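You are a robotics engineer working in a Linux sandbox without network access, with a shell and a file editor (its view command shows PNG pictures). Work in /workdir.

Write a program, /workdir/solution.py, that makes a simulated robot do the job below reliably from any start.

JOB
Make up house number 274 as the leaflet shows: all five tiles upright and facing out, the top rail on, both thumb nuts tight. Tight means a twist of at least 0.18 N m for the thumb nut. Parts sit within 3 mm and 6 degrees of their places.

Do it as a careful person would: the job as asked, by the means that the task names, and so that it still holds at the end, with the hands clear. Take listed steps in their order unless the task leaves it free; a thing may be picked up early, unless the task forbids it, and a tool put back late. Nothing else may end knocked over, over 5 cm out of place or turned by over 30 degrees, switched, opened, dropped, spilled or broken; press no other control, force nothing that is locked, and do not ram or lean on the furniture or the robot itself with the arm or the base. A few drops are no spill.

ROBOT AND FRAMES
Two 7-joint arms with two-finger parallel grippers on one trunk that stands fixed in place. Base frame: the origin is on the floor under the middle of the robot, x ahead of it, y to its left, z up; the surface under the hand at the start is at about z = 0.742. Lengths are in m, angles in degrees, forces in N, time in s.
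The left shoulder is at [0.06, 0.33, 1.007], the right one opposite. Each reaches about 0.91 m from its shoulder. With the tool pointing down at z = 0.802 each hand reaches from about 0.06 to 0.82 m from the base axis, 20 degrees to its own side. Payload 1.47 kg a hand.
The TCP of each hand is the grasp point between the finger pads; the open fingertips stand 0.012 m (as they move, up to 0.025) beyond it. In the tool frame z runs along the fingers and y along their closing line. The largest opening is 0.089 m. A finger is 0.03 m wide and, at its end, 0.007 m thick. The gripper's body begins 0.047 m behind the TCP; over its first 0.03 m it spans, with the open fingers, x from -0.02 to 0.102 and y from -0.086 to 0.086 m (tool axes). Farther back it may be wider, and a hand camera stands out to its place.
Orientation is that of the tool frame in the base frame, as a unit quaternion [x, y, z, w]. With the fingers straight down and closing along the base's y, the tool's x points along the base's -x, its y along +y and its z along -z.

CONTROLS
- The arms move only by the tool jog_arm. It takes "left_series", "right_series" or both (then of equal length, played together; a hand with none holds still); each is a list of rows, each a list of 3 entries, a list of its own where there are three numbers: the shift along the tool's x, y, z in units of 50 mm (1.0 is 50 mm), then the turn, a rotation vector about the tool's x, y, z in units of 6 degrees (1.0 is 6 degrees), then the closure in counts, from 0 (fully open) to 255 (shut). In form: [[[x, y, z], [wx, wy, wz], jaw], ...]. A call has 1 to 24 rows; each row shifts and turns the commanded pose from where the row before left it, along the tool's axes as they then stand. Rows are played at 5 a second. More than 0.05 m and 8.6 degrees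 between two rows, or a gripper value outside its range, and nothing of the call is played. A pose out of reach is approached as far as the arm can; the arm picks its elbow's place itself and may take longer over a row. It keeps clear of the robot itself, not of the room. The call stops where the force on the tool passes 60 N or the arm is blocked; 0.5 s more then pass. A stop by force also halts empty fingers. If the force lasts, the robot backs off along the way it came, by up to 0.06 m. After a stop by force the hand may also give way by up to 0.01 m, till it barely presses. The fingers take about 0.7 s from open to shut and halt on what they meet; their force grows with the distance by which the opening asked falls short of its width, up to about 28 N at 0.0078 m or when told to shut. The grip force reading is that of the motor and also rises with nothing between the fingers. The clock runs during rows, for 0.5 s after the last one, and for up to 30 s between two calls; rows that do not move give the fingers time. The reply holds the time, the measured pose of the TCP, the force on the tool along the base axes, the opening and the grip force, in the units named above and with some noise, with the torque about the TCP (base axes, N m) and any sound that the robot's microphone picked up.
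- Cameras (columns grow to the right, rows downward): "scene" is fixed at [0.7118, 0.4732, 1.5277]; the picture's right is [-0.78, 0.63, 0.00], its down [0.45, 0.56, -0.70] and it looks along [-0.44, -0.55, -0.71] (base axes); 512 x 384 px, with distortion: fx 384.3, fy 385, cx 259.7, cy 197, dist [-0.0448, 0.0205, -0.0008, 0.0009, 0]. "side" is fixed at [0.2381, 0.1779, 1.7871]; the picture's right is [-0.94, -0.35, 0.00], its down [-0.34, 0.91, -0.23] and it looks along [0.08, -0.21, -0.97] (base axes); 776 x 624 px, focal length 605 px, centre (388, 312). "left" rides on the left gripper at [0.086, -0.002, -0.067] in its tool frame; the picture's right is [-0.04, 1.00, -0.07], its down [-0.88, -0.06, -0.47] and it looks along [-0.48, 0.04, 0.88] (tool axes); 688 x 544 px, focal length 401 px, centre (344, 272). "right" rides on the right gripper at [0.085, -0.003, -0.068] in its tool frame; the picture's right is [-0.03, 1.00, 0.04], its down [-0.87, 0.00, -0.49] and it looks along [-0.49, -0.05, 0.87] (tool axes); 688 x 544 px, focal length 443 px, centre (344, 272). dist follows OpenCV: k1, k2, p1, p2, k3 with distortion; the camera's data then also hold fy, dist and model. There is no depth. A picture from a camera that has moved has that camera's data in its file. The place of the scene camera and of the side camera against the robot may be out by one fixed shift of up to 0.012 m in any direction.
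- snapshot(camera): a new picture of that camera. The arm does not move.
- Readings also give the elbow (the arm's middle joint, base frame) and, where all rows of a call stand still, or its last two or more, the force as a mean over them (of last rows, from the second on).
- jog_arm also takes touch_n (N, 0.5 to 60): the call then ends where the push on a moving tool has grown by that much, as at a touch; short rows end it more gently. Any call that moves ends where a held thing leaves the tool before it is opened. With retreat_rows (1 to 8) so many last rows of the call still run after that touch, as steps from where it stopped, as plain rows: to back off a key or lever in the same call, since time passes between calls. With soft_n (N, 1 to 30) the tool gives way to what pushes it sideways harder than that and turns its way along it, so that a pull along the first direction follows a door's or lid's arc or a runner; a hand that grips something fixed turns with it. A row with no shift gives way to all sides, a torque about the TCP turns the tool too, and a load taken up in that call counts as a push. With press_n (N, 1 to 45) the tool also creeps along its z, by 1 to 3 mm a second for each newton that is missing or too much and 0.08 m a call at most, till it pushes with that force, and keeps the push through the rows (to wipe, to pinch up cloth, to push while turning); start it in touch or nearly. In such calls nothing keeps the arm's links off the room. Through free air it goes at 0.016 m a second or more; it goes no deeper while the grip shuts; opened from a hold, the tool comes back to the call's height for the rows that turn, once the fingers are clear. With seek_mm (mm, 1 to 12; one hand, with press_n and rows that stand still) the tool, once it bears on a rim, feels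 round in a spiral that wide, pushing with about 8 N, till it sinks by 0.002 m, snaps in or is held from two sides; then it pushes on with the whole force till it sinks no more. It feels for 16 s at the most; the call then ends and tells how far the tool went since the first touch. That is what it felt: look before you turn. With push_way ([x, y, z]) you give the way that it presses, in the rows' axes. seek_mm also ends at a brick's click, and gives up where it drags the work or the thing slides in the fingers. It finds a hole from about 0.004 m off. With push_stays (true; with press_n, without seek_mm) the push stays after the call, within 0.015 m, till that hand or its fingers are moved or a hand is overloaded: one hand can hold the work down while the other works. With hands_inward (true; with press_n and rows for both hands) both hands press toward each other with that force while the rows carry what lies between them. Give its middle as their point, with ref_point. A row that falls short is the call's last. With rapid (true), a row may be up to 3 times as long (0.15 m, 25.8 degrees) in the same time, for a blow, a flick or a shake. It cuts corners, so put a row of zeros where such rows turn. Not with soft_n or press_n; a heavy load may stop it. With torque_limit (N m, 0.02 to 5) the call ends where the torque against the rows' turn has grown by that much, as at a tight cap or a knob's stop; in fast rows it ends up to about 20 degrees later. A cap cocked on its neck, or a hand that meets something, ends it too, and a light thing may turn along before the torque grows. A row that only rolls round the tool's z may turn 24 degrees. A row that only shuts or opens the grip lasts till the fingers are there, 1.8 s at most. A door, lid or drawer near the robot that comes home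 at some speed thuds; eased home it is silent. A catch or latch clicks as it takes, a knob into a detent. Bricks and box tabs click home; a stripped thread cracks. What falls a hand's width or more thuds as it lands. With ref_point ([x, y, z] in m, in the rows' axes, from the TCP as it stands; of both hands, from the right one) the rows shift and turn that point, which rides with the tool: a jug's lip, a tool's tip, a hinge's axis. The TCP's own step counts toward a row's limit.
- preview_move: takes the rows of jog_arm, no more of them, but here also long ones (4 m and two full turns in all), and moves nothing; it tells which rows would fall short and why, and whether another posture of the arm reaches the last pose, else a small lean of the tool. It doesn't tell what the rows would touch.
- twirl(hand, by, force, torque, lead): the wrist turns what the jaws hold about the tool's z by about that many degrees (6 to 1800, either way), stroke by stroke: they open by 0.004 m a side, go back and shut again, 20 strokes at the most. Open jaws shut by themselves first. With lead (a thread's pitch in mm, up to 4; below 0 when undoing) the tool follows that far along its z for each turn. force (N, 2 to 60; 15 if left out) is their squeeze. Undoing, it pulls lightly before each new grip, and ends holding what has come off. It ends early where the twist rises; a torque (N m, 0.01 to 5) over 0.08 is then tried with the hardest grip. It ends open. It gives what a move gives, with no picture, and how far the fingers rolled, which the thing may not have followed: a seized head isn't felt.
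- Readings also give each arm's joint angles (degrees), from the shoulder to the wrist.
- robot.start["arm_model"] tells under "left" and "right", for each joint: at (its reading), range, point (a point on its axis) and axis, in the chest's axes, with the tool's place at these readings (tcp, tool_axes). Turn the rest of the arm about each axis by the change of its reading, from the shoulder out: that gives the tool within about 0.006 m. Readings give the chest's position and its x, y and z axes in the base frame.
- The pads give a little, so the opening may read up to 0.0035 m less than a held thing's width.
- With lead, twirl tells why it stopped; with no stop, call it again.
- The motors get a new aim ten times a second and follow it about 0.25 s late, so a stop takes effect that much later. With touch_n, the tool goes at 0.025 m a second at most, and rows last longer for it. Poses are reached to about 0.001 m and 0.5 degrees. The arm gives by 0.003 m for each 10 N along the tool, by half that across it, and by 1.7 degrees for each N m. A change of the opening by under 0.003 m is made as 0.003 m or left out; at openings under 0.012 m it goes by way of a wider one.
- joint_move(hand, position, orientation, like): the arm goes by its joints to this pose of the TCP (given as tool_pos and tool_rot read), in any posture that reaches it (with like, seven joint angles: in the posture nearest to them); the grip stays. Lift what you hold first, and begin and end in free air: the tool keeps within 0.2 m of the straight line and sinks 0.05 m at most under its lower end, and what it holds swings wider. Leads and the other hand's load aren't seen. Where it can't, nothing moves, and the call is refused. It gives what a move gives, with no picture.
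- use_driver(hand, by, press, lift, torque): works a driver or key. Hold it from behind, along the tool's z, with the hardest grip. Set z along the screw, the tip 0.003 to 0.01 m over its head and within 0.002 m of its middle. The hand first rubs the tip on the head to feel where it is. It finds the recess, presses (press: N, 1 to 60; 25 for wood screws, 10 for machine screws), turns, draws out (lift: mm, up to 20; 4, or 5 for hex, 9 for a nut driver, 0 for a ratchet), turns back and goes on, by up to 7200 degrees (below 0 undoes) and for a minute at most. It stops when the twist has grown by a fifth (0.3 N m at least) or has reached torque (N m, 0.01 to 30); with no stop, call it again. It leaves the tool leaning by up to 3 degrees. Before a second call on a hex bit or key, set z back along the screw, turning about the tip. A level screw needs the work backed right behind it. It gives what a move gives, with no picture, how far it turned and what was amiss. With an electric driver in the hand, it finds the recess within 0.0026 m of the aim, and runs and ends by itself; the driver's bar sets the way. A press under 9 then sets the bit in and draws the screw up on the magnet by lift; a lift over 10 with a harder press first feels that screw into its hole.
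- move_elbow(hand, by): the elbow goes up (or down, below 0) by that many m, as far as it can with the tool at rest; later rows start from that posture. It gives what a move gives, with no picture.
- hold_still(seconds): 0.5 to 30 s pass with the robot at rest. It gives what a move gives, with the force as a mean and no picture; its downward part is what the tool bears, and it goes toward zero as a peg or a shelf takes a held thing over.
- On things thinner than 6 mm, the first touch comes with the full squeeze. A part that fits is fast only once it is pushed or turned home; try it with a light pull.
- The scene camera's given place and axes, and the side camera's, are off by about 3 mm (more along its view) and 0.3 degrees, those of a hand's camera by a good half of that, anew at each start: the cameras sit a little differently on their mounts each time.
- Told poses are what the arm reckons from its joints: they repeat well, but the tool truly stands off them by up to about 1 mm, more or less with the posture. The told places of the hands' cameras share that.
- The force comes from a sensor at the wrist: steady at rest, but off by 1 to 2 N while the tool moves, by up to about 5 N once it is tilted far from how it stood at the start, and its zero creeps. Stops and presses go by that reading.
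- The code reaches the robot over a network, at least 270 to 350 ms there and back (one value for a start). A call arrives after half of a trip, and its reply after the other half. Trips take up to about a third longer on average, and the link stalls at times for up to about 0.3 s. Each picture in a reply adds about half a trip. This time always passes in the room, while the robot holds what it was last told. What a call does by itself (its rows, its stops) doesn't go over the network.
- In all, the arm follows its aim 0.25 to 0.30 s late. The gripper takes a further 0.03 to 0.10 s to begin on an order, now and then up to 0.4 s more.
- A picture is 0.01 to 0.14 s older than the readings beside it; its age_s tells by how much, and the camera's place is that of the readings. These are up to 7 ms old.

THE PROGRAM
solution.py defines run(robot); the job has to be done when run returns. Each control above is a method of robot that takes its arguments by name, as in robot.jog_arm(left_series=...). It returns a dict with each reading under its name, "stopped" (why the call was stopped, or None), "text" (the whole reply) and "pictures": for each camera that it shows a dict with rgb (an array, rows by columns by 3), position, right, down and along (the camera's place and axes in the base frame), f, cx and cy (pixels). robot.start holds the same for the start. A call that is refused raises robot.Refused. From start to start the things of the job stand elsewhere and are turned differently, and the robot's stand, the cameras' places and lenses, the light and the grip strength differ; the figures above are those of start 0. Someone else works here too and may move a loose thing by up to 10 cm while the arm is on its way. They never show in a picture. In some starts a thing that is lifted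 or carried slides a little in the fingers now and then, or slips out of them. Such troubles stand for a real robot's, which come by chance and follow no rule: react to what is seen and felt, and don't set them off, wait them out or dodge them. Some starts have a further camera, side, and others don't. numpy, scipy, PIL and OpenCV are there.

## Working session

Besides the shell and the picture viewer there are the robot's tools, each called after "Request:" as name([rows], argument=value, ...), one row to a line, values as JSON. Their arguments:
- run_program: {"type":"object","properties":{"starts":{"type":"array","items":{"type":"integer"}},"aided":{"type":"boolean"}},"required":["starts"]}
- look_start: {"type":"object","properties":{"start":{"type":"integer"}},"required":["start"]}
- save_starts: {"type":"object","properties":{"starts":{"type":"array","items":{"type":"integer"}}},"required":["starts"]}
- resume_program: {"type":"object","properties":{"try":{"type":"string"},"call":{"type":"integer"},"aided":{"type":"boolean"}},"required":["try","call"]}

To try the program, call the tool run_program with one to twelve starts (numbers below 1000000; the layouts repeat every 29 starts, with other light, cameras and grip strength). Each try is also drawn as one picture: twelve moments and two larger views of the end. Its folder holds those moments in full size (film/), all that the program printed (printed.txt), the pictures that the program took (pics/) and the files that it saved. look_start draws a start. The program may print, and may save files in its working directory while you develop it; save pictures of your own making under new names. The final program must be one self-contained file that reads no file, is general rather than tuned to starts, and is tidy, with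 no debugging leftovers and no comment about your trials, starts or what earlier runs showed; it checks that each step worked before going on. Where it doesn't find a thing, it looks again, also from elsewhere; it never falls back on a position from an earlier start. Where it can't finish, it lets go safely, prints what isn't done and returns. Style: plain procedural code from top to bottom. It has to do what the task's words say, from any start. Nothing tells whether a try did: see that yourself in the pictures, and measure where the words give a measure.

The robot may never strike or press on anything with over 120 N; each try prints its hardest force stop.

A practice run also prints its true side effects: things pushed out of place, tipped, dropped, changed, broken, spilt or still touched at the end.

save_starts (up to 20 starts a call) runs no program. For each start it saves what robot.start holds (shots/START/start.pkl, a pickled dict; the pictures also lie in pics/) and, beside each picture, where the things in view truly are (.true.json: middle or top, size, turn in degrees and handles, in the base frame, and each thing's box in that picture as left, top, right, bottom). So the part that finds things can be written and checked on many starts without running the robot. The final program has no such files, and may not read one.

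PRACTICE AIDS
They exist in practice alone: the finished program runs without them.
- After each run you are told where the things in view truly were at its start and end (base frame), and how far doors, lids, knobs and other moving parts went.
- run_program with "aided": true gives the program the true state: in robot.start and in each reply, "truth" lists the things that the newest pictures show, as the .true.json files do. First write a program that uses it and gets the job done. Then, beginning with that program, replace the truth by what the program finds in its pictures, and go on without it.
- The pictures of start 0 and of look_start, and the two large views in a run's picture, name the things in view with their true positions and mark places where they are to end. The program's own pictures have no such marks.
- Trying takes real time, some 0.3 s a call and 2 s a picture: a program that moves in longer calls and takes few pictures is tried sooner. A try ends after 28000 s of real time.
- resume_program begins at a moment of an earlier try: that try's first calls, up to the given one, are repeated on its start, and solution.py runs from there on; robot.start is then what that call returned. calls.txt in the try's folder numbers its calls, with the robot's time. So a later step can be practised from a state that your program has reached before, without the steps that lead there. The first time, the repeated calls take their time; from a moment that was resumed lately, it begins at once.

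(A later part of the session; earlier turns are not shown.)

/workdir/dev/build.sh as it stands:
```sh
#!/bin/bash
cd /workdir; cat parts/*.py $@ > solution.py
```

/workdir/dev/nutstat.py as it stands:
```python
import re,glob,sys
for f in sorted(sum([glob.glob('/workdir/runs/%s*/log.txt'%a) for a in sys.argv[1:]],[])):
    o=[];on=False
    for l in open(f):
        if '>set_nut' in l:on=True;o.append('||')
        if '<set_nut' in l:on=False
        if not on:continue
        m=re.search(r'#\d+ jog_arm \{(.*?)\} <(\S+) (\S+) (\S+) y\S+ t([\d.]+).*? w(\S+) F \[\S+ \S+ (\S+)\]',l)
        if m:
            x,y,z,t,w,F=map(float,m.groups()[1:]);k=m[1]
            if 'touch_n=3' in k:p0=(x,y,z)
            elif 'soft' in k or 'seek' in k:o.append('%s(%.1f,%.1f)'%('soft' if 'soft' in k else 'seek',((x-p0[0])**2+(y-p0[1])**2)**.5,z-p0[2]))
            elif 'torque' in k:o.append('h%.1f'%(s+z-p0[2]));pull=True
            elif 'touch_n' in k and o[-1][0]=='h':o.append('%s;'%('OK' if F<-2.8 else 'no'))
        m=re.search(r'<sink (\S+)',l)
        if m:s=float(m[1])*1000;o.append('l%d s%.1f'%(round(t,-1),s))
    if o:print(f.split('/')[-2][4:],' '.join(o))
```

```bash
cd /workdir && cat parts/50_find.py parts/55_survey.py; cat dev/h.sh dev/t8.py dev/t20.py
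```

```text
# ---------------------------------------------------------------- finding the parts

def warmth(view):
    """Wood, clay and brass against the grey room."""
    logs = np.log(blurred(view["rgb"].astype(np.float32), 1) + 8)
    ratio = logs[..., 0] - logs[..., 2]
    return np.clip((ratio - np.percentile(ratio, 35) - 0.1) / 0.4, 0, 2)


def darkness(view):
    """Narrow black things."""
    light = np.log(blurred(view["rgb"].astype(np.float32).mean(2), 1.5) + 4)
    size = int(view["f"] * 0.045 / (camera(view)[2, 3] - world["table"]))
    return np.clip(cv2.morphologyEx(light, cv2.MORPH_BLACKHAT, np.ones((size, size))) / 0.6, 0, 1) * (warmth(view) < 0.5)


def change(view):
    """Where a picture differs from the first one that was taken from about the same place."""
    old = min(world["first views"], key=lambda item: np.dot(gap(camera(item), camera(view)), (1, 0.01)))
    corners = camera(view)[:3, 3] * (X + Y) + world["table"] * Z + 0.1 * spokes(4)
    warp = cv2.getPerspectiveTransform(*(np.float32(project(item, corners)) for item in (old, view)))
    before = tones(view).copy()
    cv2.warpPerspective(tones(old), warp, before.shape[1::-1], before, borderMode=cv2.BORDER_TRANSPARENT)
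    ratio = blurred(np.log(tones(view) / before), 1.5)
    return np.clip(norm(ratio - 0.7 * ratio.mean(2, keepdims=True)) / 0.05 - 0.6, 0, 1)


def patches(views, feature, size, count, others=(), cell=0.003):
    """Poses on the table where an oblong (length, width, height in mm) stands out most by the feature."""
    length, width, height = np.array(size) * MM * world["scale"]
    grid = np.stack(np.meshgrid(np.arange(0.12, 1.08, cell), np.arange(-0.95, 0.65, cell), world["table"] + height,
                                indexing="ij"), -1)[:, :, 0]
    total, weight = np.zeros((2, *grid.shape[:2]), np.float32)
    for view in views:
        pixels = project(view, grid)
        seen = in_picture(view, pixels)
        seen[seen] = in_sight(view, grid[seen], others)
        steep = seen * unit(camera(view)[:3, 3] - grid)[..., 2] ** 6
        total += steep * sample(feature(view), pixels)
        weight += steep
    plan = total / (weight + 0.02)
    reach = int(length / 2 / cell) + 8
    offsets = np.stack(np.meshgrid(*[np.arange(-reach, reach + 1) * cell] * 2, indexing="ij"), -1)
    yaws = np.arange(0, 180, 3 if length > 0.1 else 15)
    responses = []
    for yaw in yaws:
        beyond = np.abs(offsets @ turn_about(Z, yaw)[:2, :2]) - [length / 2, width / 2]
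        core = beyond.max(2) <= 0
        rims = [(beyond[..., k] > 0.003) & (beyond[..., k] < 0.014) & (beyond[..., 1 - k] <= 0) for k in (0, 1)]
        responses.append(cv2.filter2D(plan, -1, core / core.sum() - sum(rim / rim.sum() for rim in rims) / 2))
    best, yaw_index = np.max(responses, 0), np.argmax(responses, 0)
    found = []
    for _ in range(count):
        if best.max() < 0.08:
            break
        at = np.unravel_index(best.argmax(), best.shape)
        found.append(pose(grid[at] - height * Z, turn_about(Z, yaws[yaw_index[at]])))
        best[(np.abs(apply(inverse(found[-1]), grid))[..., :2] < [0.7 * length, 0.7 * width + 0.005]).all(2)] = 0
    return found


def on_part(body, x, y, z):
    """The pose at a nominal place (mm) of a body."""
    return body["pose"] @ pose(np.array([x, y, z]) * MM * world["scale"])


def half_turned(matrix):
    return matrix @ pose(rotation=turn_about(Z, 180))


def facing_robot(matrix):
    return matrix if matrix[:3, 1] @ matrix[:3, 3] > 0 else half_turned(matrix)


def fitted(outline, start, views, sigmas, **traits):
    body = {"shape": outline, "pose": start, **traits}
    views = [view for view in views if in_picture(view, project(view, start[:3, 3]), -40)]
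    search(body, views, sigmas, everything())
    refine(body, views, sigmas, everything())
    middle = apply(placement(body), outline["boxes"][:1].mean(2))
    buried = all(hidden(middle, camera(view)[:3, 3], everything())[0] for view in views)
    body["fit"] = 0.0 if buried else agreement(body, views, everything())
    return body


def find_frame(views):
    """Finds the stand with its frame, and from them the kit's scale and the table's height."""
    starts = patches(views, lambda view: np.minimum(2 * warmth(view) + darkness(view), 1), (360, 70, 15), 9)
    starts = [facing_robot(start) @ pose(back * Y) for start in starts for back in (0, 0.025)]
    for scales in ((0.95, 1.0, 1.05), np.arange(0.91, 1.11, 0.024)):
        trials = [fitted(FRAME, start, views, spread(14, 10, 7, 0, 0, 3), scale=scale)
                  for start in starts for scale in scales]
        best = max(trials, key=lambda trial: trial["fit"])
        starts = [shifted(best["pose"], (TABLE - best["pose"][2, 3]) / 2 * Z)]
    world["scale"], world["table"] = best["scale"], best["pose"][2, 3]
    world["frame"] = {"shape": FRAME, "pose": best["pose"]}
    world["things"] += [world["frame"]]
    calibrate(everything(), views, (8, 5, 3, 2))
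    return agreement(world["frame"], views, everything()) > 0.55


def best_places(outline, views, feature, size, count):
    """Fits a shape to the likeliest patches on the table; the best fit comes first."""
    sigmas = spread(3 + size[0] / 30, 3 + size[1] / 8, 0, 0, 0, 3)
    trials = [fitted(outline, facing_robot(start), views, sigmas)
              for start in patches(views, feature, size, count, everything())
              if gap(start, world["frame"]["pose"])[0] < 0.7]
    found = []
    for body in sorted(trials, key=lambda trial: -trial["fit"]):
        if body["fit"] > 0.52 and all(gap(body["pose"], item["pose"])[0] > 0.015 for item in found + everything()):
            found.append(body)
    return found


def find_holders(views):
    return best_places(HOLDER, views, warmth, (288, 56, 20), 5)


def find_rails(views):
    return best_places(RAIL, views, darkness, (320, 20, 11), 3)


def find_nuts(views):
    return [body for body in best_places(NUT, views, warmth, (22, 22, 11), 8) if is_brass_ring(body, views)]


def is_brass_ring(nut, views):
    """Whether the top is evenly yellow round a darker hole, in most pictures that show it."""
    spots = apply(placement(nut), (np.vstack([7.5 * spokes(24), 0 * Z]) + 12.8 * Z) * MM)
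    votes = []
    for view in views:
        if in_sight(view, spots, everything()).all():
            logs = np.log(sample(view["rgb"], project(view, spots)[None])[0] + 8.0)
            red, green, blue = np.median(logs[:-1], 0)
            votes.append(green - blue > 0.2 and red > green - 0.1 and red - logs[-1, 0] > 0.1 and logs[:-1, 0].std() < 0.2)
    return 2 * sum(votes) >= max(len(votes), 1)


def find_dropped(outline, views, near):
    """Fits a shape in its ways of resting, on the table or on other things, where the table has changed near a pose."""
    screens = [body for body in everything() if body["shape"] is not HOLDER and body["shape"] is not FRAME]
    trials, random = [], np.random.default_rng(0)
    for size, height, rotation in outline.get("restings", ()):
        spots = sorted(patches(views, change, size, 20, screens), key=lambda spot: gap(spot, near)[0])
        for spot, yaw, free in itertools.product(spots[:8], outline["yaws"], (0, 1)):
            start = spot @ pose((height + 12 * free) * MM * world["scale"] * Z, turn_about(Z, yaw) @ rotation)
            sigmas = spread(9, 9, 7 * free, 9 * free, 9 * free, 7).reshape(2, 3) @ np.abs(rotation)
            trials.append(fitted(outline, start, views, sigmas.ravel()))
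    for sigmas in [spread(*[size] * 6) for size in (6, 4, 2)]:
        for trial in 4 * sorted(trials, key=lambda trial: -trial["fit"])[:8]:
            rival = fitted(outline, trial["pose"] @ nudge(random.normal(0, sigmas)), views, sigmas)
            if rival["fit"] > trial["fit"] + 0.02:
                trial.update(rival)
    return [dict(trial, dropped=True) for trial in trials]


def find_leaflet(views):
    """Finds the leaflet that leans behind the frame, so that the hands can keep off it."""
    turns = [pose(rotation=turn_about(Z, yaw) @ turn_about(X, -LEAFLET_LEAN)) for yaw in range(-28, 29, 4)]
    places = np.array([on_part(world["frame"], x, y, 5) @ turned
                       for x in range(-280, 281, 20) for y in range(40, 360, 10) for turned in turns])
    points, tangents = LEAFLET["edges"][::25, 0], LEAFLET["edges"][::25, 1]
    total = np.zeros(len(places))
    for view in views:
        here, there = (project(view, p @ places[:, :3, :3].transpose(0, 2, 1) + places[:, None, :3, 3])
                       for p in (points, points + MM * tangents))
        tx, ty = np.moveaxis(unit(there - here), -1, 0)
        field = sample(edge_field(view, 6), here)
        total += ((field[..., 0] * (ty * ty - tx * tx) - field[..., 1] * 2 * tx * ty) * in_picture(view, here)).sum(1)
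    trials = [fitted(LEAFLET, places[total.argmax()], views, spread(20, 8, 1, 1, 0, 2), scale=scale)
              for scale in (0.92, 0.96, 1.0, 1.04, 1.08)]
    return dict(max(trials, key=lambda body: body["fit"]), shape=EASEL)


def overview(shift):
    """Pictures of the whole work area from high above, by each hand in turn."""
    stations = {"right": [(0.48, -0.22, 22), (0.70, -0.18, 29), (0.65, -0.48, 29), (0.48, -0.58, 22)],
                "left": [(0.48, 0.02, 22), (0.69, 0.03, 29), (0.69, 0.28, 29), (0.48, 0.28, 22)]}
    views = []
    for hand, places in stations.items():
        get_ready(hand, OPEN)
        for x, y, lean in places:
            rotation = pointing(0, lean)
            travel(hand, pose(np.array([x, y, 1.23]) + shift - rotation @ mount(hand)[:3, 3], rotation))
            views.append(photo(hand))
    return views


def survey():
    """Finds every part of the kit; if one is missing, it looks again from other places."""
    views = [as_view(hand, rig["robot"].start["pictures"][hand], width(hand)) for hand in HANDS]
    for hand in HANDS:
        glide(hand, aloft(hand, tool(hand), 1.12, 0.05), 0.04)
    for shift in OVERVIEW_SHIFTS:
        views += overview(shift)
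        world.update(scale=1.0, table=TABLE, things=[])
        for hand in HANDS:
            trim_by_fingers(hand, views)
        if not find_frame(views):
            continue
        world["things"] += [find_leaflet(views)]
        world["things"] += find_holders(views)[:2]
        world["things"] += [{"shape": TILE, "pose": on_part(holder, x, 0, SLOT_FLOOR + 40), "holder": holder}
                            for holder in of_shape(HOLDER) for x in SLOTS]
        world["things"] += find_rails(views)[:1]
        world["things"] += find_nuts(views)[:2]
        if [len(of_shape(outline)) for outline in (HOLDER, RAIL, NUT)] == [2, 1, 2]:
            world["first views"] = views[len(HANDS):]
            return views
    raise RuntimeError("the frame, the two holders, the rail and the two nuts were not all found")


#!/bin/bash
# high-level log on one line per move
python3 - "$@" <<'P'
import sys,re
for d in sys.argv[1:]:
    o='== '+d
    for l in open('/workdir/runs/'+d+'/log.txt'):
        l=l.strip();m=re.match(r'#(\d+)',l)
        if m:
            n=m[1]
            if 'heard' in l:o+=' [#%s %s]'%(n,l[l.index('heard'):][:30])
            if re.search('leaves|left the|slip|REFUSED|blocked',l):o+=' [#%s %s]'%(n,l[-60:])
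        if l.startswith('>take'):
            b=re.search(r'>take ([A-Z]+\w*)',l)[1];h=re.search(r'hold=<(\S+) \S+ \S+ y(\S+) t(\S+)@(\S+)>',l)
            o+='\n#%s %s %s y%d l%d%s w%.0f%s'%(n,b,re.search(r'hand=(\w)',l)[1],float(h[2]),float(h[3]),'' if abs((float(h[4])-float(h[2])+180)%360-180)<90 else '-',1000*float(re.search(r'width=(\S+)',l)[1]),'' if 'last=True' in l else ' via')
        elif l.startswith('<sink'):o+=' s%.0f'%(1000*float(l.split()[1]))
        elif l.startswith('<show'):o+=' SHOW#%s(%s)'%(n,l[-3:])
        elif l.startswith('<is_home'):o+=' home%s(%s)'%(l.split()[1][0],l[-3:])
        elif l.startswith('<find_again'):o+=' FIND#%s(%s)'%(n,l[-3:])
        elif re.match('<(take|deliver|run_down) False',l):o+=' %sF#%s(%s)'%(l.split()[0][1:],n,l[-3:])
    print(o)
P
from synth import *
def go(b,g):
    o=[]
    for k in range(4):
        m=S.plan(b,g)
        if m['cost']==np.inf:o.append('NONE');break
        H=m['hold'];o.append('%s%d/%d%s%s c%.0f%s'%(m['hand'][0],m['width']*1000,S.angle_between(H[:3,2],-S.Z)+.5,' cant%d'%round(np.degrees(np.arcsin(H[2,1]))) if abs(H[2,1])>.01 else '',' o%d'%(H[0,3]*1000) if abs(H[0,3])>.02 else '',m['cost']-14,' d%d'%(m['drop']*1000) if m['drop'] else ''))
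        b['pose']=m['goal']
        if m['last']:break
        o[-1]+='(bay)' if abs((S.inverse(S.world['frame']['pose'])@b['pose'])[1,3])<.01 else ''
    b.update(pose=g,holder=None);return '>'.join(o)
for a in sys.argv[1:]:
    s=int(a)
    if not synth(s%29,np.random.default_rng(s)):print(s,'--');continue
    t0=time.time();o=[];F=S.world['frame']
    for bay in (0,4,1,2,3):
        g=S.bay(bay);t=min((t for t in S.of_shape(S.TILE) if t.get('face')==S.NUMBER[bay] and t['holder']),key=lambda t:S.gap(t['pose'],g)[0]);o.append(go(t,g))
    o.append('R '+go(S.of_shape(S.RAIL)[0],S.on_part(F,0,0,101)))
    N=sorted(S.of_shape(S.NUT),key=lambda n:(S.inverse(F['pose'])@n['pose'])[0,3])
    for n,x in zip(N,S.STUDS):o.append('N '+go(n,S.on_part(F,x,0,112)))
    print(s,' | '.join(o),' [%ds]'%(time.time()-t0),flush=True)
"planner on the dropped parts of run 028"
from t17 import *
cv2.setNumThreads(1)
for a in sys.argv[1:]:
    d='runs/028_start'+a
    V,F=fallen(d);M=pickle.load(open(d+'/meta.pkl','rb'))
    S.world['first views']=[view(d,n,M) for n in list(M)[:8]]
    c='dev/cache/drop%s.pkl'%a
    if not os.path.exists(c):
        out=[]
        for sh,k in ((S.TILE,'TILE'),(S.NUT,'NUT')):
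            for r in sorted(S.find_dropped(sh,V,S.on_part(S.world['frame'],0,-100,0)),key=lambda r:-r['fit']):
                if r['fit']>.72 and all(S.gap(r['pose'],p)[0]>.03 for _,p in out):out.append((k,r['pose']))
        pickle.dump(out,open(c,'wb'))
    for k,P in pickle.load(open(c,'rb')):
        b=dict(shape=getattr(S,k),pose=S.bay(2))
        if k=='TILE':b.update(face='7',holder=None)
        P=S.twin_seen(b,P,V);b['pose']=S.shifted(P,max(-S.clearance([dict(b,pose=P)],[]),S.world['table']-P[2,3],0)*S.Z);S.world['things'].append(b)
        o=[];t0=time.time();goal=S.bay(2) if k=='TILE' else min((S.on_part(S.world['frame'],x,0,112) for x in S.STUDS),key=lambda g:S.gap(g,P)[0])
        for _ in range(5):
            m=S.plan(b,goal)
            if m['cost']==np.inf:o.append('NONE');break
            T=m['start']@m['hold'];o.append('%s%d/%d c%.0f'%(m['hand'][0],m['width']*1000,S.angle_between(T[:3,2],-S.Z),m['cost']-14))
            for h in S.HANDS:S.rig[h]['held']=None
            if m['goal'] is None:
                S.rig[m['hand']]['held']=b;b['move']=m;S.rig['readings']=dict(S.rig['readings'],**{m['hand']+'_tool_pos':T[:3,3],m['hand']+'_tool_rot':S.Rotation.from_matrix(T[:3,:3]).as_quat()});o[-1]+=' AIR';continue
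            b['pose']=m['goal']
            if m['last']:break
        for h in S.HANDS:S.rig[h]['held']=None
        print(a,k,'t%d z%d'%(S.angle_between(P[:3,2],S.Z),(P[2,3]-S.world['table'])*1000),'up%.1f'%-P[2,1],' > '.join(o),'[%ds]'%(time.time()-t0),flush=True);S.world['things'].pop()
```

```bash
cd /workdir && bash dev/build.sh && grep -c while solution.py; cd dev && (time timeout 550 python3 mock2.py 0 2>&1 | tail -20)
```

```text
0
Traceback (most recent call last):
  File "/workdir/dev/mock2.py", line 28, in <module>
    S.run(m);print(dict(C),flush=True)
    ~~~~~^^^
  File "/workdir/parts/70_job.py", line 61, in run
    fit(index)
    ~~~^^^^^^^
  File "/workdir/parts/70_job.py", line 14, in fit_tile
    tiles = [tile for tile in of_shape(TILE) if tile.get("face") == NUMBER[index] and tile["holder"] is not world["frame"]]
                              ~~~~~~~~^^^^^^
  File "/workdir/parts/45_move.py", line 8, in of_shape
    return [body for body in world["things"] if body["shape"] is outline]
                             ~~~~~^^^^^^^^^^
KeyError: 'things'
real	0m0.424s
user	0m0.515s
sys	0m0.053s
```

```bash
cd /workdir && cat dev/synth.py dev/mock.py; (time timeout 550 python3 dev/mock2.py 0 2>&1 | tail -20)
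```

```text
from off import *
FAR={12:None,18:'011_start47',19:'011_start48',21:'011_start50',28:'010_start28'}
def synth(s,rng=None):
    "world from the truth files; with rng the tiles are shuffled and turned"
    T=things(s) if s>10 else [t for f in glob.glob(f'shots/{s}/pics/*.true.json') for t in json.load(open(f))['things']]
    T=list({(t['name'],tuple(t['centre'])):t for t in T}.values())
    get=lambda k:[t for t in T if k in t['name']]
    c='dev/cache/w%d.pkl'%s
    runs=[d for d in sorted(glob.glob('runs/*start*')) if int(d.split('start')[-1].split('_')[0])%29==s and os.path.exists(d+'/meta.pkl') and '<survey [' in open(d+'/log.txt').read()]
    if runs:
        M=pickle.load(open(runs[-1]+'/meta.pkl','rb'));restore(runs[-1],min(n for n in M if len(M[n]['things'])>14))
        if len(S.of_shape(S.FRAME))>1:del S.world['things'][1]
    else:
        if not get('frame') or len(get('holder'))<2 or not get('rail'):return False
        start(s);f=get('frame')[0];k=f['size'][0]/.316;z=f['foot_top_z'][0]-.012*k;S.world.update(scale=k,table=z)
        B=lambda sh,t:dict(shape=sh,pose=S.facing_robot(body(sh,*t['centre'][:2],t['yaw'])['pose']))
        W=S.world['things'];S.world['frame']=B(S.FRAME,f);W+=[S.world['frame']]
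        for t in get('leaflet'):
            P=B(S.EASEL,t)['pose']@S.pose([0,-.075,.005],S.turn_about(S.X,-30));W+=[dict(shape=S.EASEL,scale=t['size'][0]/.42,pose=P)]
        W+=[B(S.HOLDER,t) for t in get('holder')[:2]]
        W+=[dict(shape=S.TILE,pose=S.on_part(h,x,0,47),holder=h) for h in S.of_shape(S.HOLDER) for x in S.SLOTS]
        W+=[B(S.RAIL,get('rail')[0])]+[B(S.NUT,t) for t in get('thumb nut')[:2]]
    rng=rng or np.random.default_rng(s)
    for t,f in zip(S.of_shape(S.TILE),rng.permutation(['sprig','sprig','2','7','4','1','5','9'])):
        t['face']=str(f)
        if rng.random()<.5:t['pose']=S.half_turned(t['pose'])
    return True
if __name__=='__main__':
  for s in range(29):
    if not synth(s):print(s,'--');continue
    F=S.world['frame'];r=S.of_shape(S.RAIL)[0];g=S.on_part(F,0,0,101)
    for x in S.BAYS:S.world['things'].append(dict(shape=S.TILE,pose=S.on_part(F,x,0,64)))
    o=[]
    for place in (r['pose'],g):
      best=[]
      for h in S.HANDS:
        for off in (0,-25,25,-50,50):
          for lean in range(-60,61,20):
            for cant in range(-18,19,3):
                w=S.grip(2.5+22*abs(np.sin(np.radians(cant))),0,lean,20,9,(off/25)**2,cant);w['hold']=S.pose([off/1000,0,0])@w['hold']
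                best.append((w['cost'],h,off,lean,cant,w))
      b=(np.inf,)
      for c,h,off,lean,cant,w in sorted(best,key=lambda o:o[0]):
        if c<b[0]:
            c+=S.easiest(h,r,w,S.alike(r,place),w['opening'])[0];b=min(b,(round(c,1),h,off,lean,cant))
      o.append(tuple(map(str,b)))
    print(s,F['pose'][:2,3],round(S.heading(F['pose'][:,0])),(S.inverse(F['pose'])@r['pose'])[:2,3],*[' '.join(x)+' |' for x in o])
"""Kinematic stand-in for the robot: no physics; snapshots replay saved pictures."""
import sys,pickle,glob,types,time,os
sys.path.insert(0,'/workdir/dev')
from tools import *
from scipy.spatial.transform import Rotation as Ro
class Mock:
    class Refused(Exception):pass
    def __init__(s,n,d):
        s.start=pickle.load(open(f'/workdir/shots/{n}/start.pkl','rb'));s.r={k:v for k,v in s.start.items() if k!='pictures'}
        s.pics={h:[f for f in sorted(glob.glob(f'{d}/pics/*_{h}.png')) if '/000_' not in f] for h in('left','right')};s.k=0
    def jog_arm(s,left_series=None,right_series=None,**o):
        s.r=dict(s.r,stopped=None,text='')
        for h,rows in(('left',left_series),('right',right_series)):
            if not rows:continue
            assert len(rows)<=24
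            p=np.array(s.r[h+'_tool_pos']);R=Ro.from_quat(s.r[h+'_tool_rot'])
            for a,b,c in rows:
                k=3 if o.get('rapid') else 1
                assert np.linalg.norm(a)<=k and np.linalg.norm(b)*6<=8.6*k,(a,b)
                p=p+R.apply(np.array(a)*.05);R=R*Ro.from_rotvec(np.radians(np.array(b)*6))
            s.r.update({h+'_tool_pos':p,h+'_tool_rot':R.as_quat(),h+'_grip_width':.0889*(1-c/255),h+'_joint angles':[0]*7,'time_s':s.r['time_s']+.2*len(rows)+.8})
        return s.r
    def move_elbow(s,**o):return s.r
    def preview_move(s,**o):return dict(text='every row is in reach')
    def snapshot(s,camera):
        s.k+=1;return dict(pictures={camera:load(s.pics[camera][s.k%len(s.pics[camera])])},text='')
if __name__=='__main__':
    os.makedirs('/tmp/mock',exist_ok=True);os.chdir('/tmp/mock');G={}
    exec(compile(open('/workdir/solution.py').read(),'solution.py','exec'),G)
    G['run'](Mock(int(sys.argv[1]),f'/workdir/runs/007_start{sys.argv[1]}'))
Not done: the right thumb nut. Stopped at the first of these: it is not to be seen anywhere.
{'set_tile': 5, 'is_home': 7, 'set_rail': 1, 'set_nut': 2, 'run_down': 2, 'find_again': 1, 'clear_away': 1}
real	0m19.291s
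user	0m19.441s
sys	0m0.048s
```

```bash
cd /workdir && (timeout 500 python3 dev/mock2.py 1 2 3 4 5 6 7 2>&1 | tail -30) & cd /workdir && (timeout 500 python3 dev/t8.py 3 4 6 7 9 10 11 14 16 18 20 22 23 24 25 26 2>&1 | tail -30); wait
```

```text
3 l7/0 c0 d8 | r7/10 c20>l7/30 c6 d8 | l7/10 c3 d8 | r48/20 c4 d24 | r7/0 c16>l7/20 c2 d8 | R l19/15 c0 | N l24/0 c0 | N r24/40 c2  [12s]
4 l8/20 c1 d8 | r8/20 c1 d8 | l8/20 c2 d8 | r8/30 c2 d8 | r8/20 c1 d8 | R r20/30 c1 | N l25/10 c0 | N r25/10 c0  [7s]
6 l8/0 c0 d8 | r8/10 c2 d8 | r8/0 c0 d8 | r8/0 c0 d8 | r8/0 c1 d8 | R r20/0 c0 | N l25/0 c0 | N r25/0 c0  [8s]
7 l8/10 c1 d8 | r8/0 c0 d8 | r8/0 c1 d8 | r8/0 c1 d8 | r8/0 c0 d8 | R r21/0 c0 | N l27/0 c0 | N r27/0 c0  [9s]
9 r46/10 c7 d40 | r46/10 c11 d40 | l7/0 c0 d8 | l7/10 c2 d8 | r7/30 c6 d8 | R l18/15 c0 | N l23/10 c0 | N r23/30 c1  [8s]
10 l7/10 c2 d8 | l7/50 c7 d8 | l7/10 c1 d8 | l7/20 c1 d8 | l7/20 c6 d8 | R l19/15 c0 | N l24/0 c0 | N r24/50 c4  [6s]
11 l7/10 c1 d8 | r7/20 c2 d8 | r7/20 c1 d8 | l7/10 c1 d8 | r7/0 c1 d8 | R r19/0 c0 | N l24/0 c0 | N r24/0 c0  [10s]
14 r7/20 c1 d8 | r7/0 c0 d8 | r7/20 c2 d8 | r7/20 c1 d8 | r7/0 c0 d8 | R r18/15 c0 | N r23/10 c0 | N r23/0 c0  [6s]
16 l7/0 c0 d8 | r7/0 c0 d8 | r7/0 c0 d8 | r7/0 c1 d8 | r7/0 c0 d8 | R r19/0 c0 | N l24/0 c0 | N r24/0 c0  [8s]
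18 l8/30 c3 d8 | r8/30 c6 d8 | l8/40 c4 d8 | r50/20 c5 d24 | r50/20 c4 d24 | R l20/45 c5 | N l25/20 c1 | N r25/20 c1  [5s]
20 r7/0 c0 d8 | r7/0 c1 d8 | r7/0 c0 d8 | r7/0 c0 d8 | r7/0 c1 d8 | R r18/0 c0 | N r23/0 c0 | N r23/0 c0  [6s]
22 l8/10 c1 d8 | r8/0 c1 d8 | r8/20 c1 d8 | r8/10 c1 d8 | r8/0 c0 d8 | R r21/15 c0 | N l26/10 c0 | N r26/0 c0  [8s]
23 r7/10 c1 d8 | r7/0 c0 d8 | r7/0 c1 d8 | r7/0 c0 d8 | r7/20 c1 d8 | R r18/15 c0 | N r23/0 c0 | N r23/0 c0  [6s]
24 l8/10 c2 d8 | r8/0 c18>l8/30 c4 d8 | l8/0 c1 d8 | r50/30 c5 d24 | l8/20 c2 d8 | R l20/15 c1 | N l25/0 c0 | N r25/40 c3  [9s]
25 l8/0 c0 d8 | r8/10 c1 d8 | r8/10 c1 d8 | r8/10 c1 d8 | r8/0 c0 d8 | R r20/0 c0 | N l26/0 c0 | N r26/0 c0  [8s]
26 l7/30 c4 d8 | r7/0 c17>l7/40 c3 d8 | r48/20 c4 d24 | l48/20 c5 d24 | l7/20 c1 d8 | R l19/30 c2 | N l24/0 c0 | N r24/40 c3  [9s]
Done: the five tiles and the rail are in place, and both nuts are tight.
{'set_tile': 7, 'is_home': 8, 'show': 4, 'set_rail': 1, 'set_aside': 1, 'set_on_table': 1, 'set_nut': 4, 'run_down': 2, 'clear_away': 1}
Not done: the left thumb nut, the right thumb nut. Stopped at the first of these: it is not to be seen anywhere.
{'set_tile': 13, 'is_home': 14, 'show': 4, 'set_rail': 2, 'set_aside': 3, 'set_on_table': 2, 'set_nut': 5, 'run_down': 3, 'clear_away': 2, 'find_again': 1}
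Done: the five tiles and the rail are in place, and both nuts are tight.
{'set_tile': 20, 'is_home': 22, 'show': 6, 'set_rail': 3, 'set_aside': 5, 'set_on_table': 2, 'set_nut': 9, 'run_down': 6, 'clear_away': 3, 'find_again': 2}
Done: the five tiles and the rail are in place, and both nuts are tight.
{'set_tile': 25, 'is_home': 30, 'show': 6, 'set_rail': 4, 'set_aside': 5, 'set_on_table': 2, 'set_nut': 11, 'run_down': 8, 'clear_away': 4, 'find_again': 2}
Done: the five tiles and the rail are in place, and both nuts are tight.
{'set_tile': 32, 'is_home': 38, 'show': 8, 'set_rail': 5, 'set_aside': 5, 'set_on_table': 2, 'set_nut': 13, 'run_down': 10, 'clear_away': 5, 'find_again': 4}
Done: the five tiles and the rail are in place, and both nuts are tight.
{'set_tile': 37, 'is_home': 46, 'show': 8, 'set_rail': 6, 'set_aside': 5, 'set_on_table': 2, 'set_nut': 15, 'run_down': 12, 'clear_away': 6, 'find_again': 5}
Done: the five tiles and the rail are in place, and both nuts are tight.
{'set_tile': 43, 'is_home': 54, 'show': 9, 'set_rail': 7, 'set_aside': 5, 'set_on_table': 2, 'set_nut': 17, 'run_down': 14, 'clear_away': 7, 'find_again': 5}
```

```bash
cd /workdir && cp -r parts dev/parts_ctx5 && bash dev/build.sh dev/x_log.py dev/x_1.py && grep -c while solution.py; python3 -c "import ast;ast.parse(open('solution.py').read())"; tail -3 solution.py; free -g
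```

```text
0
    if _name in globals(): _wrap(_name)
cv2.setNumThreads(1)
_LIMIT[0] = 4500
               total        used        free      shared  buff/cache   available
Mem:               3           0           3           0           0           3
Swap:              0           0           0
```

Request:
run_program(starts=[293,294,299,300,304,308,314,316])

```text
start 293: the program ran to its end; ended at 978 s after 368 calls; force stops 0; side effects: none; picture: runs/029_start293/film.png
truly, at the start (base frame, m): sprig tile middle [0.31, 0.165, 0.778], turned 134.0 degrees; number two tile middle [0.451, 0.013, 0.778], turned 133.0 degrees; number seven tile middle [0.61, -0.205, 0.778], turned 135.0 degrees; number four tile middle [0.357, 0.114, 0.778], turned 133.0 degrees; sprig tile middle [0.659, -0.254, 0.778], turned 135.0 degrees; top rail middle [0.629, -0.063, 0.751], turned -54.0 degrees; thumb nut middle [0.488, 0.142, 0.739], turned 41.0 degrees; thumb nut middle [0.78, -0.218, 0.739], turned -127.0 degrees; number nine tile middle [0.404, 0.063, 0.778], turned -47.0 degrees; number one tile middle [0.562, -0.156, 0.778], turned -45.0 degrees; slotted holder middle [0.381, 0.089, 0.743], turned -47.0 degrees; slotted holder middle [0.634, -0.23, 0.743], turned -45.0 degrees; number five tile middle [0.707, -0.304, 0.778], turned -45.0 degrees; sign frame middle [0.692, 0.049, 0.797], turned -49.0 degrees
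truly, at the end (base frame, m): sprig tile middle [0.621, 0.13, 0.794], turned -49.0 degrees; number two tile middle [0.656, 0.09, 0.794], turned -49.0 degrees; number seven tile middle [0.692, 0.05, 0.794], turned -49.0 degrees; number four tile middle [0.727, 0.009, 0.794], turned -49.0 degrees; sprig tile middle [0.762, -0.032, 0.794], turned -49.0 degrees; top rail middle [0.691, 0.048, 0.847], turned -49.0 degrees; thumb nut middle [0.785, -0.06, 0.847], turned -117.0 degrees; thumb nut middle [0.597, 0.158, 0.847], turned 33.0 degrees
Done: the five tiles and the rail are in place, and both nuts are tight.

start 294: the program ran to its end; ended at 775 s after 306 calls; force stops 0; side effects: none; picture: runs/029_start294/film.png
truly, at the start (base frame, m): sprig tile middle [0.491, 0.223, 0.798], turned 83.0 degrees; number two tile middle [0.552, -0.274, 0.798], turned -90.0 degrees; number seven tile middle [0.554, -0.348, 0.798], turned 91.0 degrees; number four tile middle [0.481, 0.149, 0.798], turned 83.0 degrees; sprig tile middle [0.462, 0.003, 0.798], turned -96.0 degrees; top rail middle [0.567, 0.101, 0.769], turned -97.0 degrees; thumb nut middle [0.587, 0.352, 0.757], turned -119.0 degrees; thumb nut middle [0.704, -0.262, 0.757], turned 122.0 degrees; number nine tile middle [0.472, 0.076, 0.798], turned -97.0 degrees; slotted holder middle [0.476, 0.113, 0.761], turned -97.0 degrees; number one tile middle [0.55, -0.201, 0.798], turned -89.0 degrees; sign frame middle [0.687, -0.014, 0.819], turned -90.0 degrees; slotted holder middle [0.553, -0.311, 0.761], turned -89.0 degrees
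truly, at the end (base frame, m): sprig tile middle [0.687, -0.129, 0.816], turned -90.0 degrees; number two tile middle [0.686, 0.044, 0.816], turned -90.0 degrees; number seven tile middle [0.686, -0.015, 0.816], turned -90.0 degrees; number four tile middle [0.687, -0.071, 0.816], turned -90.0 degrees; sprig tile middle [0.686, 0.101, 0.816], turned -90.0 degrees; top rail middle [0.686, -0.015, 0.872], turned -89.0 degrees; thumb nut middle [0.685, 0.14, 0.872], turned 68.0 degrees; thumb nut middle [0.688, -0.168, 0.872], turned -88.0 degrees; corner piece middle [0.445, -0.594, 0.756], turned -95.0 degrees; number five tile middle [0.555, -0.422, 0.798], turned -88.0 degrees
Done: the five tiles and the rail are in place, and both nuts are tight.

start 299: the program ran to its end; ended at 902 s after 323 calls; force stops 0; side effects: none; picture: runs/029_start299/film.png
truly, at the start (base frame, m): sprig tile middle [0.316, 0.136, 0.781], turned -58.0 degrees; number two tile middle [0.352, 0.079, 0.781], turned 122.0 degrees; number seven tile middle [0.66, -0.285, 0.781], turned -49.0 degrees; number four tile middle [0.422, -0.035, 0.781], turned -58.0 degrees; sprig tile middle [0.616, -0.235, 0.781], turned -49.0 degrees; top rail middle [0.51, -0.03, 0.755], turned -48.0 degrees; thumb nut middle [0.563, 0.066, 0.744], turned 172.0 degrees; thumb nut middle [0.702, -0.129, 0.744], turned -159.0 degrees; number one tile middle [0.572, -0.184, 0.781], turned -49.0 degrees; number nine tile middle [0.387, 0.022, 0.781], turned -58.0 degrees; slotted holder middle [0.638, -0.26, 0.747], turned -49.0 degrees; slotted holder middle [0.369, 0.05, 0.747], turned -58.0 degrees; number five tile middle [0.705, -0.335, 0.781], turned -49.0 degrees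; sign frame middle [0.663, 0.04, 0.8], turned -49.0 degrees
truly, at the end (base frame, m): sprig tile middle [0.595, 0.119, 0.797], turned -49.0 degrees; number two tile middle [0.629, 0.079, 0.797], turned -49.0 degrees; number seven tile middle [0.663, 0.04, 0.797], turned -49.0 degrees; number four tile middle [0.697, 0.0, 0.797], turned -49.0 degrees; sprig tile middle [0.732, -0.039, 0.797], turned -49.0 degrees; top rail middle [0.664, 0.04, 0.848], turned -49.0 degrees; thumb nut middle [0.572, 0.145, 0.848], turned 167.0 degrees; thumb nut middle [0.755, -0.066, 0.848], turned -132.0 degrees; door lever middle [0.591, 0.787, 1.018], turned to -0.0 degrees (shut 0.0, open 40.0)
truly, parts that move: door lever turns from 0 (shut) to 40 (open) degrees: -0 at the start, -0 to -0 on the way, -0 at the end
Done: the five tiles and the rail are in place, and both nuts are tight.

start 300: the program ran to its end; ended at 1050 s after 410 calls; force stops 0; side effects: none; picture: runs/029_start300/film.png
truly, at the start (base frame, m): sprig tile middle [0.518, 0.012, 0.779], turned -47.0 degrees; number two tile middle [0.373, 0.168, 0.779], turned -47.0 degrees; number seven tile middle [0.642, -0.108, 0.779], turned 123.0 degrees; number four tile middle [0.421, 0.116, 0.779], turned 133.0 degrees; sprig tile middle [0.68, -0.168, 0.779], turned 123.0 degrees; top rail middle [0.592, 0.062, 0.751], turned 134.0 degrees; thumb nut middle [0.504, 0.253, 0.739], turned -143.0 degrees; thumb nut middle [0.742, -0.308, 0.739], turned -24.0 degrees; number nine tile middle [0.47, 0.064, 0.779], turned -47.0 degrees; slotted holder middle [0.446, 0.09, 0.743], turned -47.0 degrees; number one tile middle [0.603, -0.048, 0.779], turned -57.0 degrees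; slotted holder middle [0.661, -0.138, 0.743], turned -57.0 degrees; number five tile middle [0.719, -0.227, 0.779], turned -57.0 degrees; sign frame middle [0.721, 0.073, 0.798], turned -49.0 degrees
truly, at the end (base frame, m): sprig tile middle [0.649, 0.158, 0.796], turned -50.0 degrees; number two tile middle [0.685, 0.117, 0.796], turned -50.0 degrees; number seven tile middle [0.721, 0.074, 0.796], turned -50.0 degrees; number four tile middle [0.756, 0.033, 0.796], turned -50.0 degrees; sprig tile middle [0.792, -0.01, 0.796], turned -50.0 degrees; top rail middle [0.719, 0.074, 0.85], turned 130.0 degrees; thumb nut middle [0.624, 0.187, 0.85], turned 12.0 degrees; thumb nut middle [0.817, -0.039, 0.85], turned -147.0 degrees
Done: the five tiles and the rail are in place, and both nuts are tight.

start 304: the program ran to its end; ended at 784 s after 312 calls; force stops 0; side effects: none; picture: runs/029_start304/film.png
truly, at the start (base frame, m): sprig tile middle [0.292, -0.204, 0.775], turned 88.0 degrees; number two tile middle [0.288, -0.339, 0.775], turned 88.0 degrees; number seven tile middle [0.277, -0.539, 0.775], turned 79.0 degrees; number four tile middle [0.264, -0.606, 0.775], turned 79.0 degrees; sprig tile middle [0.294, -0.136, 0.775], turned 88.0 degrees; top rail middle [0.439, -0.347, 0.748], turned -104.0 degrees; thumb nut middle [0.348, -0.378, 0.737], turned -177.0 degrees; thumb nut middle [0.56, -0.599, 0.737], turned -179.0 degrees; sign frame middle [0.504, -0.408, 0.793], turned -95.0 degrees; number one tile middle [0.289, -0.473, 0.775], turned -101.0 degrees; number nine tile middle [0.29, -0.271, 0.775], turned -92.0 degrees; slotted holder middle [0.291, -0.238, 0.741], turned -92.0 degrees; leaflet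 middle [0.673, -0.287, 0.864], turned -95.0 degrees; slotted holder middle [0.27, -0.573, 0.741], turned -101.0 degrees; number five tile middle [0.251, -0.672, 0.775], turned -101.0 degrees
truly, at the end (base frame, m): sprig tile middle [0.495, -0.514, 0.791], turned -94.0 degrees; number two tile middle [0.507, -0.357, 0.791], turned -94.0 degrees; number seven tile middle [0.503, -0.408, 0.791], turned -94.0 degrees; number four tile middle [0.499, -0.462, 0.791], turned -94.0 degrees; sprig tile middle [0.511, -0.304, 0.791], turned -94.0 degrees; top rail middle [0.504, -0.409, 0.842], turned -94.0 degrees; thumb nut middle [0.515, -0.269, 0.842], turned -20.0 degrees; thumb nut middle [0.493, -0.549, 0.842], turned -13.0 degrees; number one tile middle [0.289, -0.473, 0.775], turned -101.0 degrees; slotted holder middle [0.269, -0.572, 0.741], turned -101.0 degrees; number five tile middle [0.251, -0.672, 0.775], turned -101.0 degrees; number nine tile middle [0.29, -0.271, 0.775], turned -92.0 degrees; sign frame middle [0.504, -0.409, 0.793], turned -94.0 degrees; slotted holder middle [0.291, -0.238, 0.741], turned -92.0 degrees
truly, parts that move: door turns from 0 (shut) to 100 (open) degrees: 0 at the start, 0 to 0 on the way, 0 at the end
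Done: the five tiles and the rail are in place, and both nuts are tight.

start 308: the program ran to its end; ended at 1026 s after 369 calls; force stops 0; side effects: none; picture: runs/029_start308/film.png
truly, at the start (base frame, m): sprig tile middle [0.541, -0.14, 0.788], turned 96.0 degrees; number two tile middle [0.511, 0.256, 0.788], turned 91.0 degrees; number seven tile middle [0.512, 0.183, 0.788], turned 91.0 degrees; number four tile middle [0.515, 0.036, 0.788], turned 91.0 degrees; sprig tile middle [0.55, -0.213, 0.788], turned 96.0 degrees; top rail middle [0.626, -0.207, 0.759], turned -84.0 degrees; thumb nut middle [0.596, 0.178, 0.746], turned -57.0 degrees; thumb nut middle [0.761, -0.301, 0.746], turned -20.0 degrees; number five tile middle [0.558, -0.285, 0.788], turned -84.0 degrees; number one tile middle [0.533, -0.067, 0.788], turned -84.0 degrees; slotted holder middle [0.545, -0.176, 0.75], turned -84.0 degrees; number nine tile middle [0.513, 0.109, 0.788], turned -89.0 degrees; slotted holder middle [0.513, 0.146, 0.75], turned -89.0 degrees; sign frame middle [0.742, -0.019, 0.808], turned -87.0 degrees
truly, at the end (base frame, m): sprig tile middle [0.748, -0.134, 0.805], turned -87.0 degrees; number two tile middle [0.74, 0.038, 0.805], turned -87.0 degrees; number seven tile middle [0.743, -0.019, 0.805], turned -87.0 degrees; number four tile middle [0.745, -0.077, 0.805], turned -87.0 degrees; sprig tile middle [0.737, 0.095, 0.805], turned -87.0 degrees; top rail middle [0.743, -0.02, 0.861], turned 93.0 degrees; thumb nut middle [0.734, 0.133, 0.861], turned 161.0 degrees; thumb nut middle [0.75, -0.172, 0.861], turned -80.0 degrees; corner piece middle [0.514, -0.571, 0.746], turned -120.0 degrees
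Done: the five tiles and the rail are in place, and both nuts are tight.

start 314: the program ran to its end; ended at 1044 s after 405 calls; force stops 0; side effects: none; picture: runs/029_start314/film.png
truly, at the start (base frame, m): sprig tile middle [0.523, -0.028, 0.779], turned 121.0 degrees; number two tile middle [0.68, -0.179, 0.779], turned 129.0 degrees; number seven tile middle [0.448, 0.095, 0.779], turned -58.0 degrees; number four tile middle [0.727, -0.234, 0.779], turned 129.0 degrees; sprig tile middle [0.411, 0.157, 0.779], turned 123.0 degrees; top rail middle [0.686, -0.056, 0.751], turned -49.0 degrees; thumb nut middle [0.509, 0.15, 0.739], turned 122.0 degrees; thumb nut middle [0.632, 0.067, 0.739], turned 150.0 degrees; number nine tile middle [0.486, 0.033, 0.779], turned -59.0 degrees; number one tile middle [0.633, -0.124, 0.779], turned -49.0 degrees; slotted holder middle [0.467, 0.064, 0.743], turned -59.0 degrees; sign frame middle [0.708, 0.096, 0.799], turned -50.0 degrees; slotted holder middle [0.704, -0.207, 0.743], turned -49.0 degrees
truly, at the end (base frame, m): sprig tile middle [0.779, 0.01, 0.796], turned -50.0 degrees; number two tile middle [0.672, 0.14, 0.796], turned -50.0 degrees; number seven tile middle [0.707, 0.097, 0.796], turned -50.0 degrees; number four tile middle [0.743, 0.054, 0.796], turned -50.0 degrees; sprig tile middle [0.635, 0.183, 0.796], turned -50.0 degrees; top rail middle [0.708, 0.095, 0.852], turned -50.0 degrees; thumb nut middle [0.611, 0.212, 0.852], turned 62.0 degrees; thumb nut middle [0.804, -0.02, 0.852], turned 121.0 degrees
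Done: the five tiles and the rail are in place, and both nuts are tight.

start 316: the program ran to its end; ended at 995 s after 384 calls; force stops 0; side effects: none; picture: runs/029_start316/film.png
truly, at the start (base frame, m): sprig tile middle [0.342, 0.1, 0.787], turned -39.0 degrees; number two tile middle [0.396, 0.056, 0.787], turned -39.0 degrees; number seven tile middle [0.603, -0.154, 0.787], turned 141.0 degrees; number four tile middle [0.504, -0.03, 0.787], turned 141.0 degrees; sprig tile middle [0.657, -0.197, 0.787], turned 141.0 degrees; top rail middle [0.712, -0.113, 0.76], turned -35.0 degrees; thumb nut middle [0.509, 0.231, 0.748], turned -178.0 degrees; thumb nut middle [0.627, 0.044, 0.748], turned -173.0 degrees; number one tile middle [0.549, -0.11, 0.787], turned -39.0 degrees; number nine tile middle [0.45, 0.013, 0.787], turned -39.0 degrees; slotted holder middle [0.423, 0.035, 0.752], turned -39.0 degrees; slotted holder middle [0.63, -0.176, 0.752], turned -39.0 degrees; sign frame middle [0.692, 0.063, 0.806], turned -41.0 degrees; number five tile middle [0.711, -0.241, 0.787], turned -39.0 degrees; leaflet middle [0.756, 0.282, 0.871], turned -48.0 degrees
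truly, at the end (base frame, m): sprig tile middle [0.612, 0.134, 0.803], turned -41.0 degrees; number two tile middle [0.653, 0.098, 0.803], turned -41.0 degrees; number seven tile middle [0.693, 0.062, 0.803], turned -41.0 degrees; number four tile middle [0.734, 0.027, 0.803], turned -41.0 degrees; sprig tile middle [0.774, -0.008, 0.803], turned -41.0 degrees; top rail middle [0.692, 0.064, 0.856], turned -41.0 degrees; thumb nut middle [0.584, 0.158, 0.856], turned 112.0 degrees; thumb nut middle [0.801, -0.032, 0.856], turned 134.0 degrees
Done: the five tiles and the rail are in place, and both nuts are tight.
```

```bash
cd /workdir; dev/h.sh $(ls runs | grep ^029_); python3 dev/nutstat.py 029
```

```text
== 029_start293
#30 TILEsprig l y180 l10- w8 s43 s8 homeT(.68)
#56 TILEsprig r y90 l20 w48 s43 s39 homeT(.64)
#81 TILE2 l y180 l10- w8 s43 s8 homeT(.65)
#103 TILE7 r y90 l20 w48 s43 s24 homeT(.67)
#128 TILE4 l y180 l20- w8 s43 s9 homeT(.75)
#155 RAIL l y0 l15 w19 s5 homeT(.59)
#180 NUT l y0 l0 w24 takeF#184(.18) FIND#207(.18)
#207 NUT r y0 l20 w24 s8 s5 homeT(.80)
#277 NUT r y0 l40 w24 s4 s4 homeT(.79)
== 029_start294
#29 TILEsprig l y0 l20 w8 s47 s8 homeT(.72)
#50 TILEsprig r y0 l10 w8 s47 s7 homeT(.75)
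#74 TILE2 l y0 l40 w8 s47 s8 homeT(.82)
#97 TILE7 r y180 l30 w8 s47 s8 homeT(.73)
#126 TILE4 r y0 l0 w8 s47 s7 homeT(.68)
#149 RAIL r y0 l30 w21 s7 homeT(.71)
#170 NUT l y0 l10 w26 s7 s7 homeT(.83)
#238 NUT r y0 l10 w26 s8 s8 homeT(.84)
== 029_start299
#33 TILEsprig l y0 l0 w7 s42 s7 homeT(.65)
#52 TILEsprig l y0 l30 w7 s41 s8 homeT(.58)
#73 TILE2 l y180 l10- w7 s41 s8 homeT(.75)
#96 TILE7 r y90 l20 w46 s41 s24 homeT(.61)
#118 TILE4 l y0 l20 w7 s42 s8 homeT(.62)
#142 RAIL l y0 l15 w19 s5 homeT(.46)
#162 NUT l y0 l10- w23 s9 s6 homeT(.77)
#233 NUT r y0 l30 w23 s9 s7 homeT(.81)
== 029_start300
#33 TILEsprig l y0 l0 w8 s44 s8 homeT(.66)
#56 TILEsprig r y0 l0 w8 via s14 s3 s-0
#81 TILEsprig l y0 l40 w8 s45 s8 homeT(.81)
#103 TILE2 l y0 l10 w8 s46 s7 homeT(.82)
#125 TILE7 r y180 l0- w8 via s2 s0
#147 TILE7 l y0 l20 w8 s44 s9 homeT(.53)
#171 TILE4 l y180 l30- w8 s45 s12 homeT(.66)
#196 RAIL l y0 l15 w20 s6 homeT(.57)
#217 NUT l y0 l0 w25 takeF#222(.22) FIND#244(.22)
#244 NUT l y0 l10- w25 s6 s5 homeT(.84)
#323 NUT r y0 l50 w25 s6 s4 homeT(.85)
== 029_start304
#33 TILEsprig r y0 l10- w7 s41 s8 homeT(.77)
#54 TILEsprig r y0 l20- w7 s42 s8 homeT(.81)
#75 TILE2 r y0 l30- w7 s42 s8 homeT(.66)
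#99 TILE7 r y180 l10- w7 s41 s9 homeT(.66)
#125 TILE4 r y180 l0- w7 s42 s8 homeT(.73)
#151 RAIL r y0 l15- w19 s4 homeT(.53)
#174 NUT r y0 l10- w23 s7 s7 homeT(.84)
#242 NUT r y0 l0 w23 s6 s6 homeT(.85)
== 029_start308
#29 TILEsprig r y-90 l30- w51 s59 s47 s37 homeT(.82)
#53 TILEsprig r y180 l30 w8 s46 s8 homeT(.50)
#74 TILE2 l y0 l40 w8 s47 s7 homeT(.77)
#103 TILE7 l y0 l50 w8 s47 s9 homeT(.73)
#124 TILE4 r y90 l20 w51 s46 s24 homeT(.67)
#153 RAIL l y0 l45 w20 takeF#158(.13) FIND#181(.13)
#181 RAIL r y0 l45 w20 s6 homeT(.73)
#205 NUT l y0 l20 w25 s11 s7 homeT(.87)
#285 NUT r y0 l20 w25 s7 s6 homeT(.84)
== 029_start314
#30 TILEsprig l y180 l10- w8 s46 s8 homeT(.72)
#54 TILEsprig r y0 l0 w8 via s9 s10
#76 TILEsprig l y0 l30 w8 s64 SHOW#100(.63) s47 s15 homeT(.63)
#111 TILE2 r y180 l0- w8 via s7 s7
#132 TILE2 l y0 l0 w8 s46 s8 homeT(.62)
#157 TILE7 l y0 l10 w8 s46 s9 homeT(.76)
#176 TILE4 r y180 l10 w8 via s2 s1
#197 TILE4 l y0 l20 w8 s66 SHOW#221(.70) s45 s7 homeT(.70)
#235 RAIL l y0 l15 w20 s6 homeT(.49)
#255 NUT l y0 l0 w25 s10 s6 homeT(.85)
#317 NUT r y0 l40 w25 s5 s5 homeT(.85)
== 029_start316
#30 TILEsprig l y0 l0 w8 s43 s7 homeT(.72)
#49 TILEsprig r y180 l0- w8 via s1 s1
#70 TILEsprig l y0 l40 w8 s43 s7 homeT(.75)
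#98 TILE2 l y0 l0 w8 s43 s8 homeT(.72)
#123 TILE7 r y90 l20 w48 s43 s24 homeT(.77)
#149 TILE4 l y-90 l40- w48 s42 s24 homeT(.84)
#175 RAIL l y0 l30 w19 s5 homeT(.48)
#197 NUT l y0 l0 w24 s9 s4 homeT(.83)
#262 NUT r y0 l40 w24 takeF#269(.16) FIND#291(.16)
#291 NUT r y0 l50 w24 s8 s4 homeT(.85)
start293 || l20 s8.0 seek(2.2,-3.6) h4.5 no; l20 s4.5 || l40 s4.3 soft(0.6,-0.2) h4.1 no; l40 s4.0
start294 || l10 s7.4 soft(0.2,0.0) h7.2 no; l10 s7.2 || l10 s7.8 soft(0.2,0.0) h7.6 no; l10 s7.6
start299 || l10 s8.7 seek(4.1,-2.0) h6.5 no; l10 s6.5 || l30 s8.8 seek(0.9,-2.1) h6.4 OK; l30 s6.6
start300 || l10 s5.5 soft(0.1,-0.1) h5.3 no; l10 s5.3 || l50 s5.9 soft(0.8,-1.2) h4.1 OK; l50 s4.4
start304 || l10 s7.2 soft(2.1,0.2) h6.7 OK; l10 s7.2 || l0 s5.8 soft(0.1,0.0) h5.7 OK; l0 s5.7
start308 || l20 s10.8 seek(1.0,-3.0) h7.5 OK; l20 s7.5 || l20 s6.8 soft(0.1,0.0) h6.3 no; l20 s6.3
start314 || l0 s9.8 seek(5.8,-3.3) h6.3 no; l0 s6.2 || l40 s5.1 soft(0.5,-0.1) h4.6 no; l40 s4.8
start316 || l0 s9.0 seek(4.2,-3.8) h4.2 no; l0 s4.1 || l50 s8.1 seek(2.4,-3.9) h3.6 no; l50 s4.2
```

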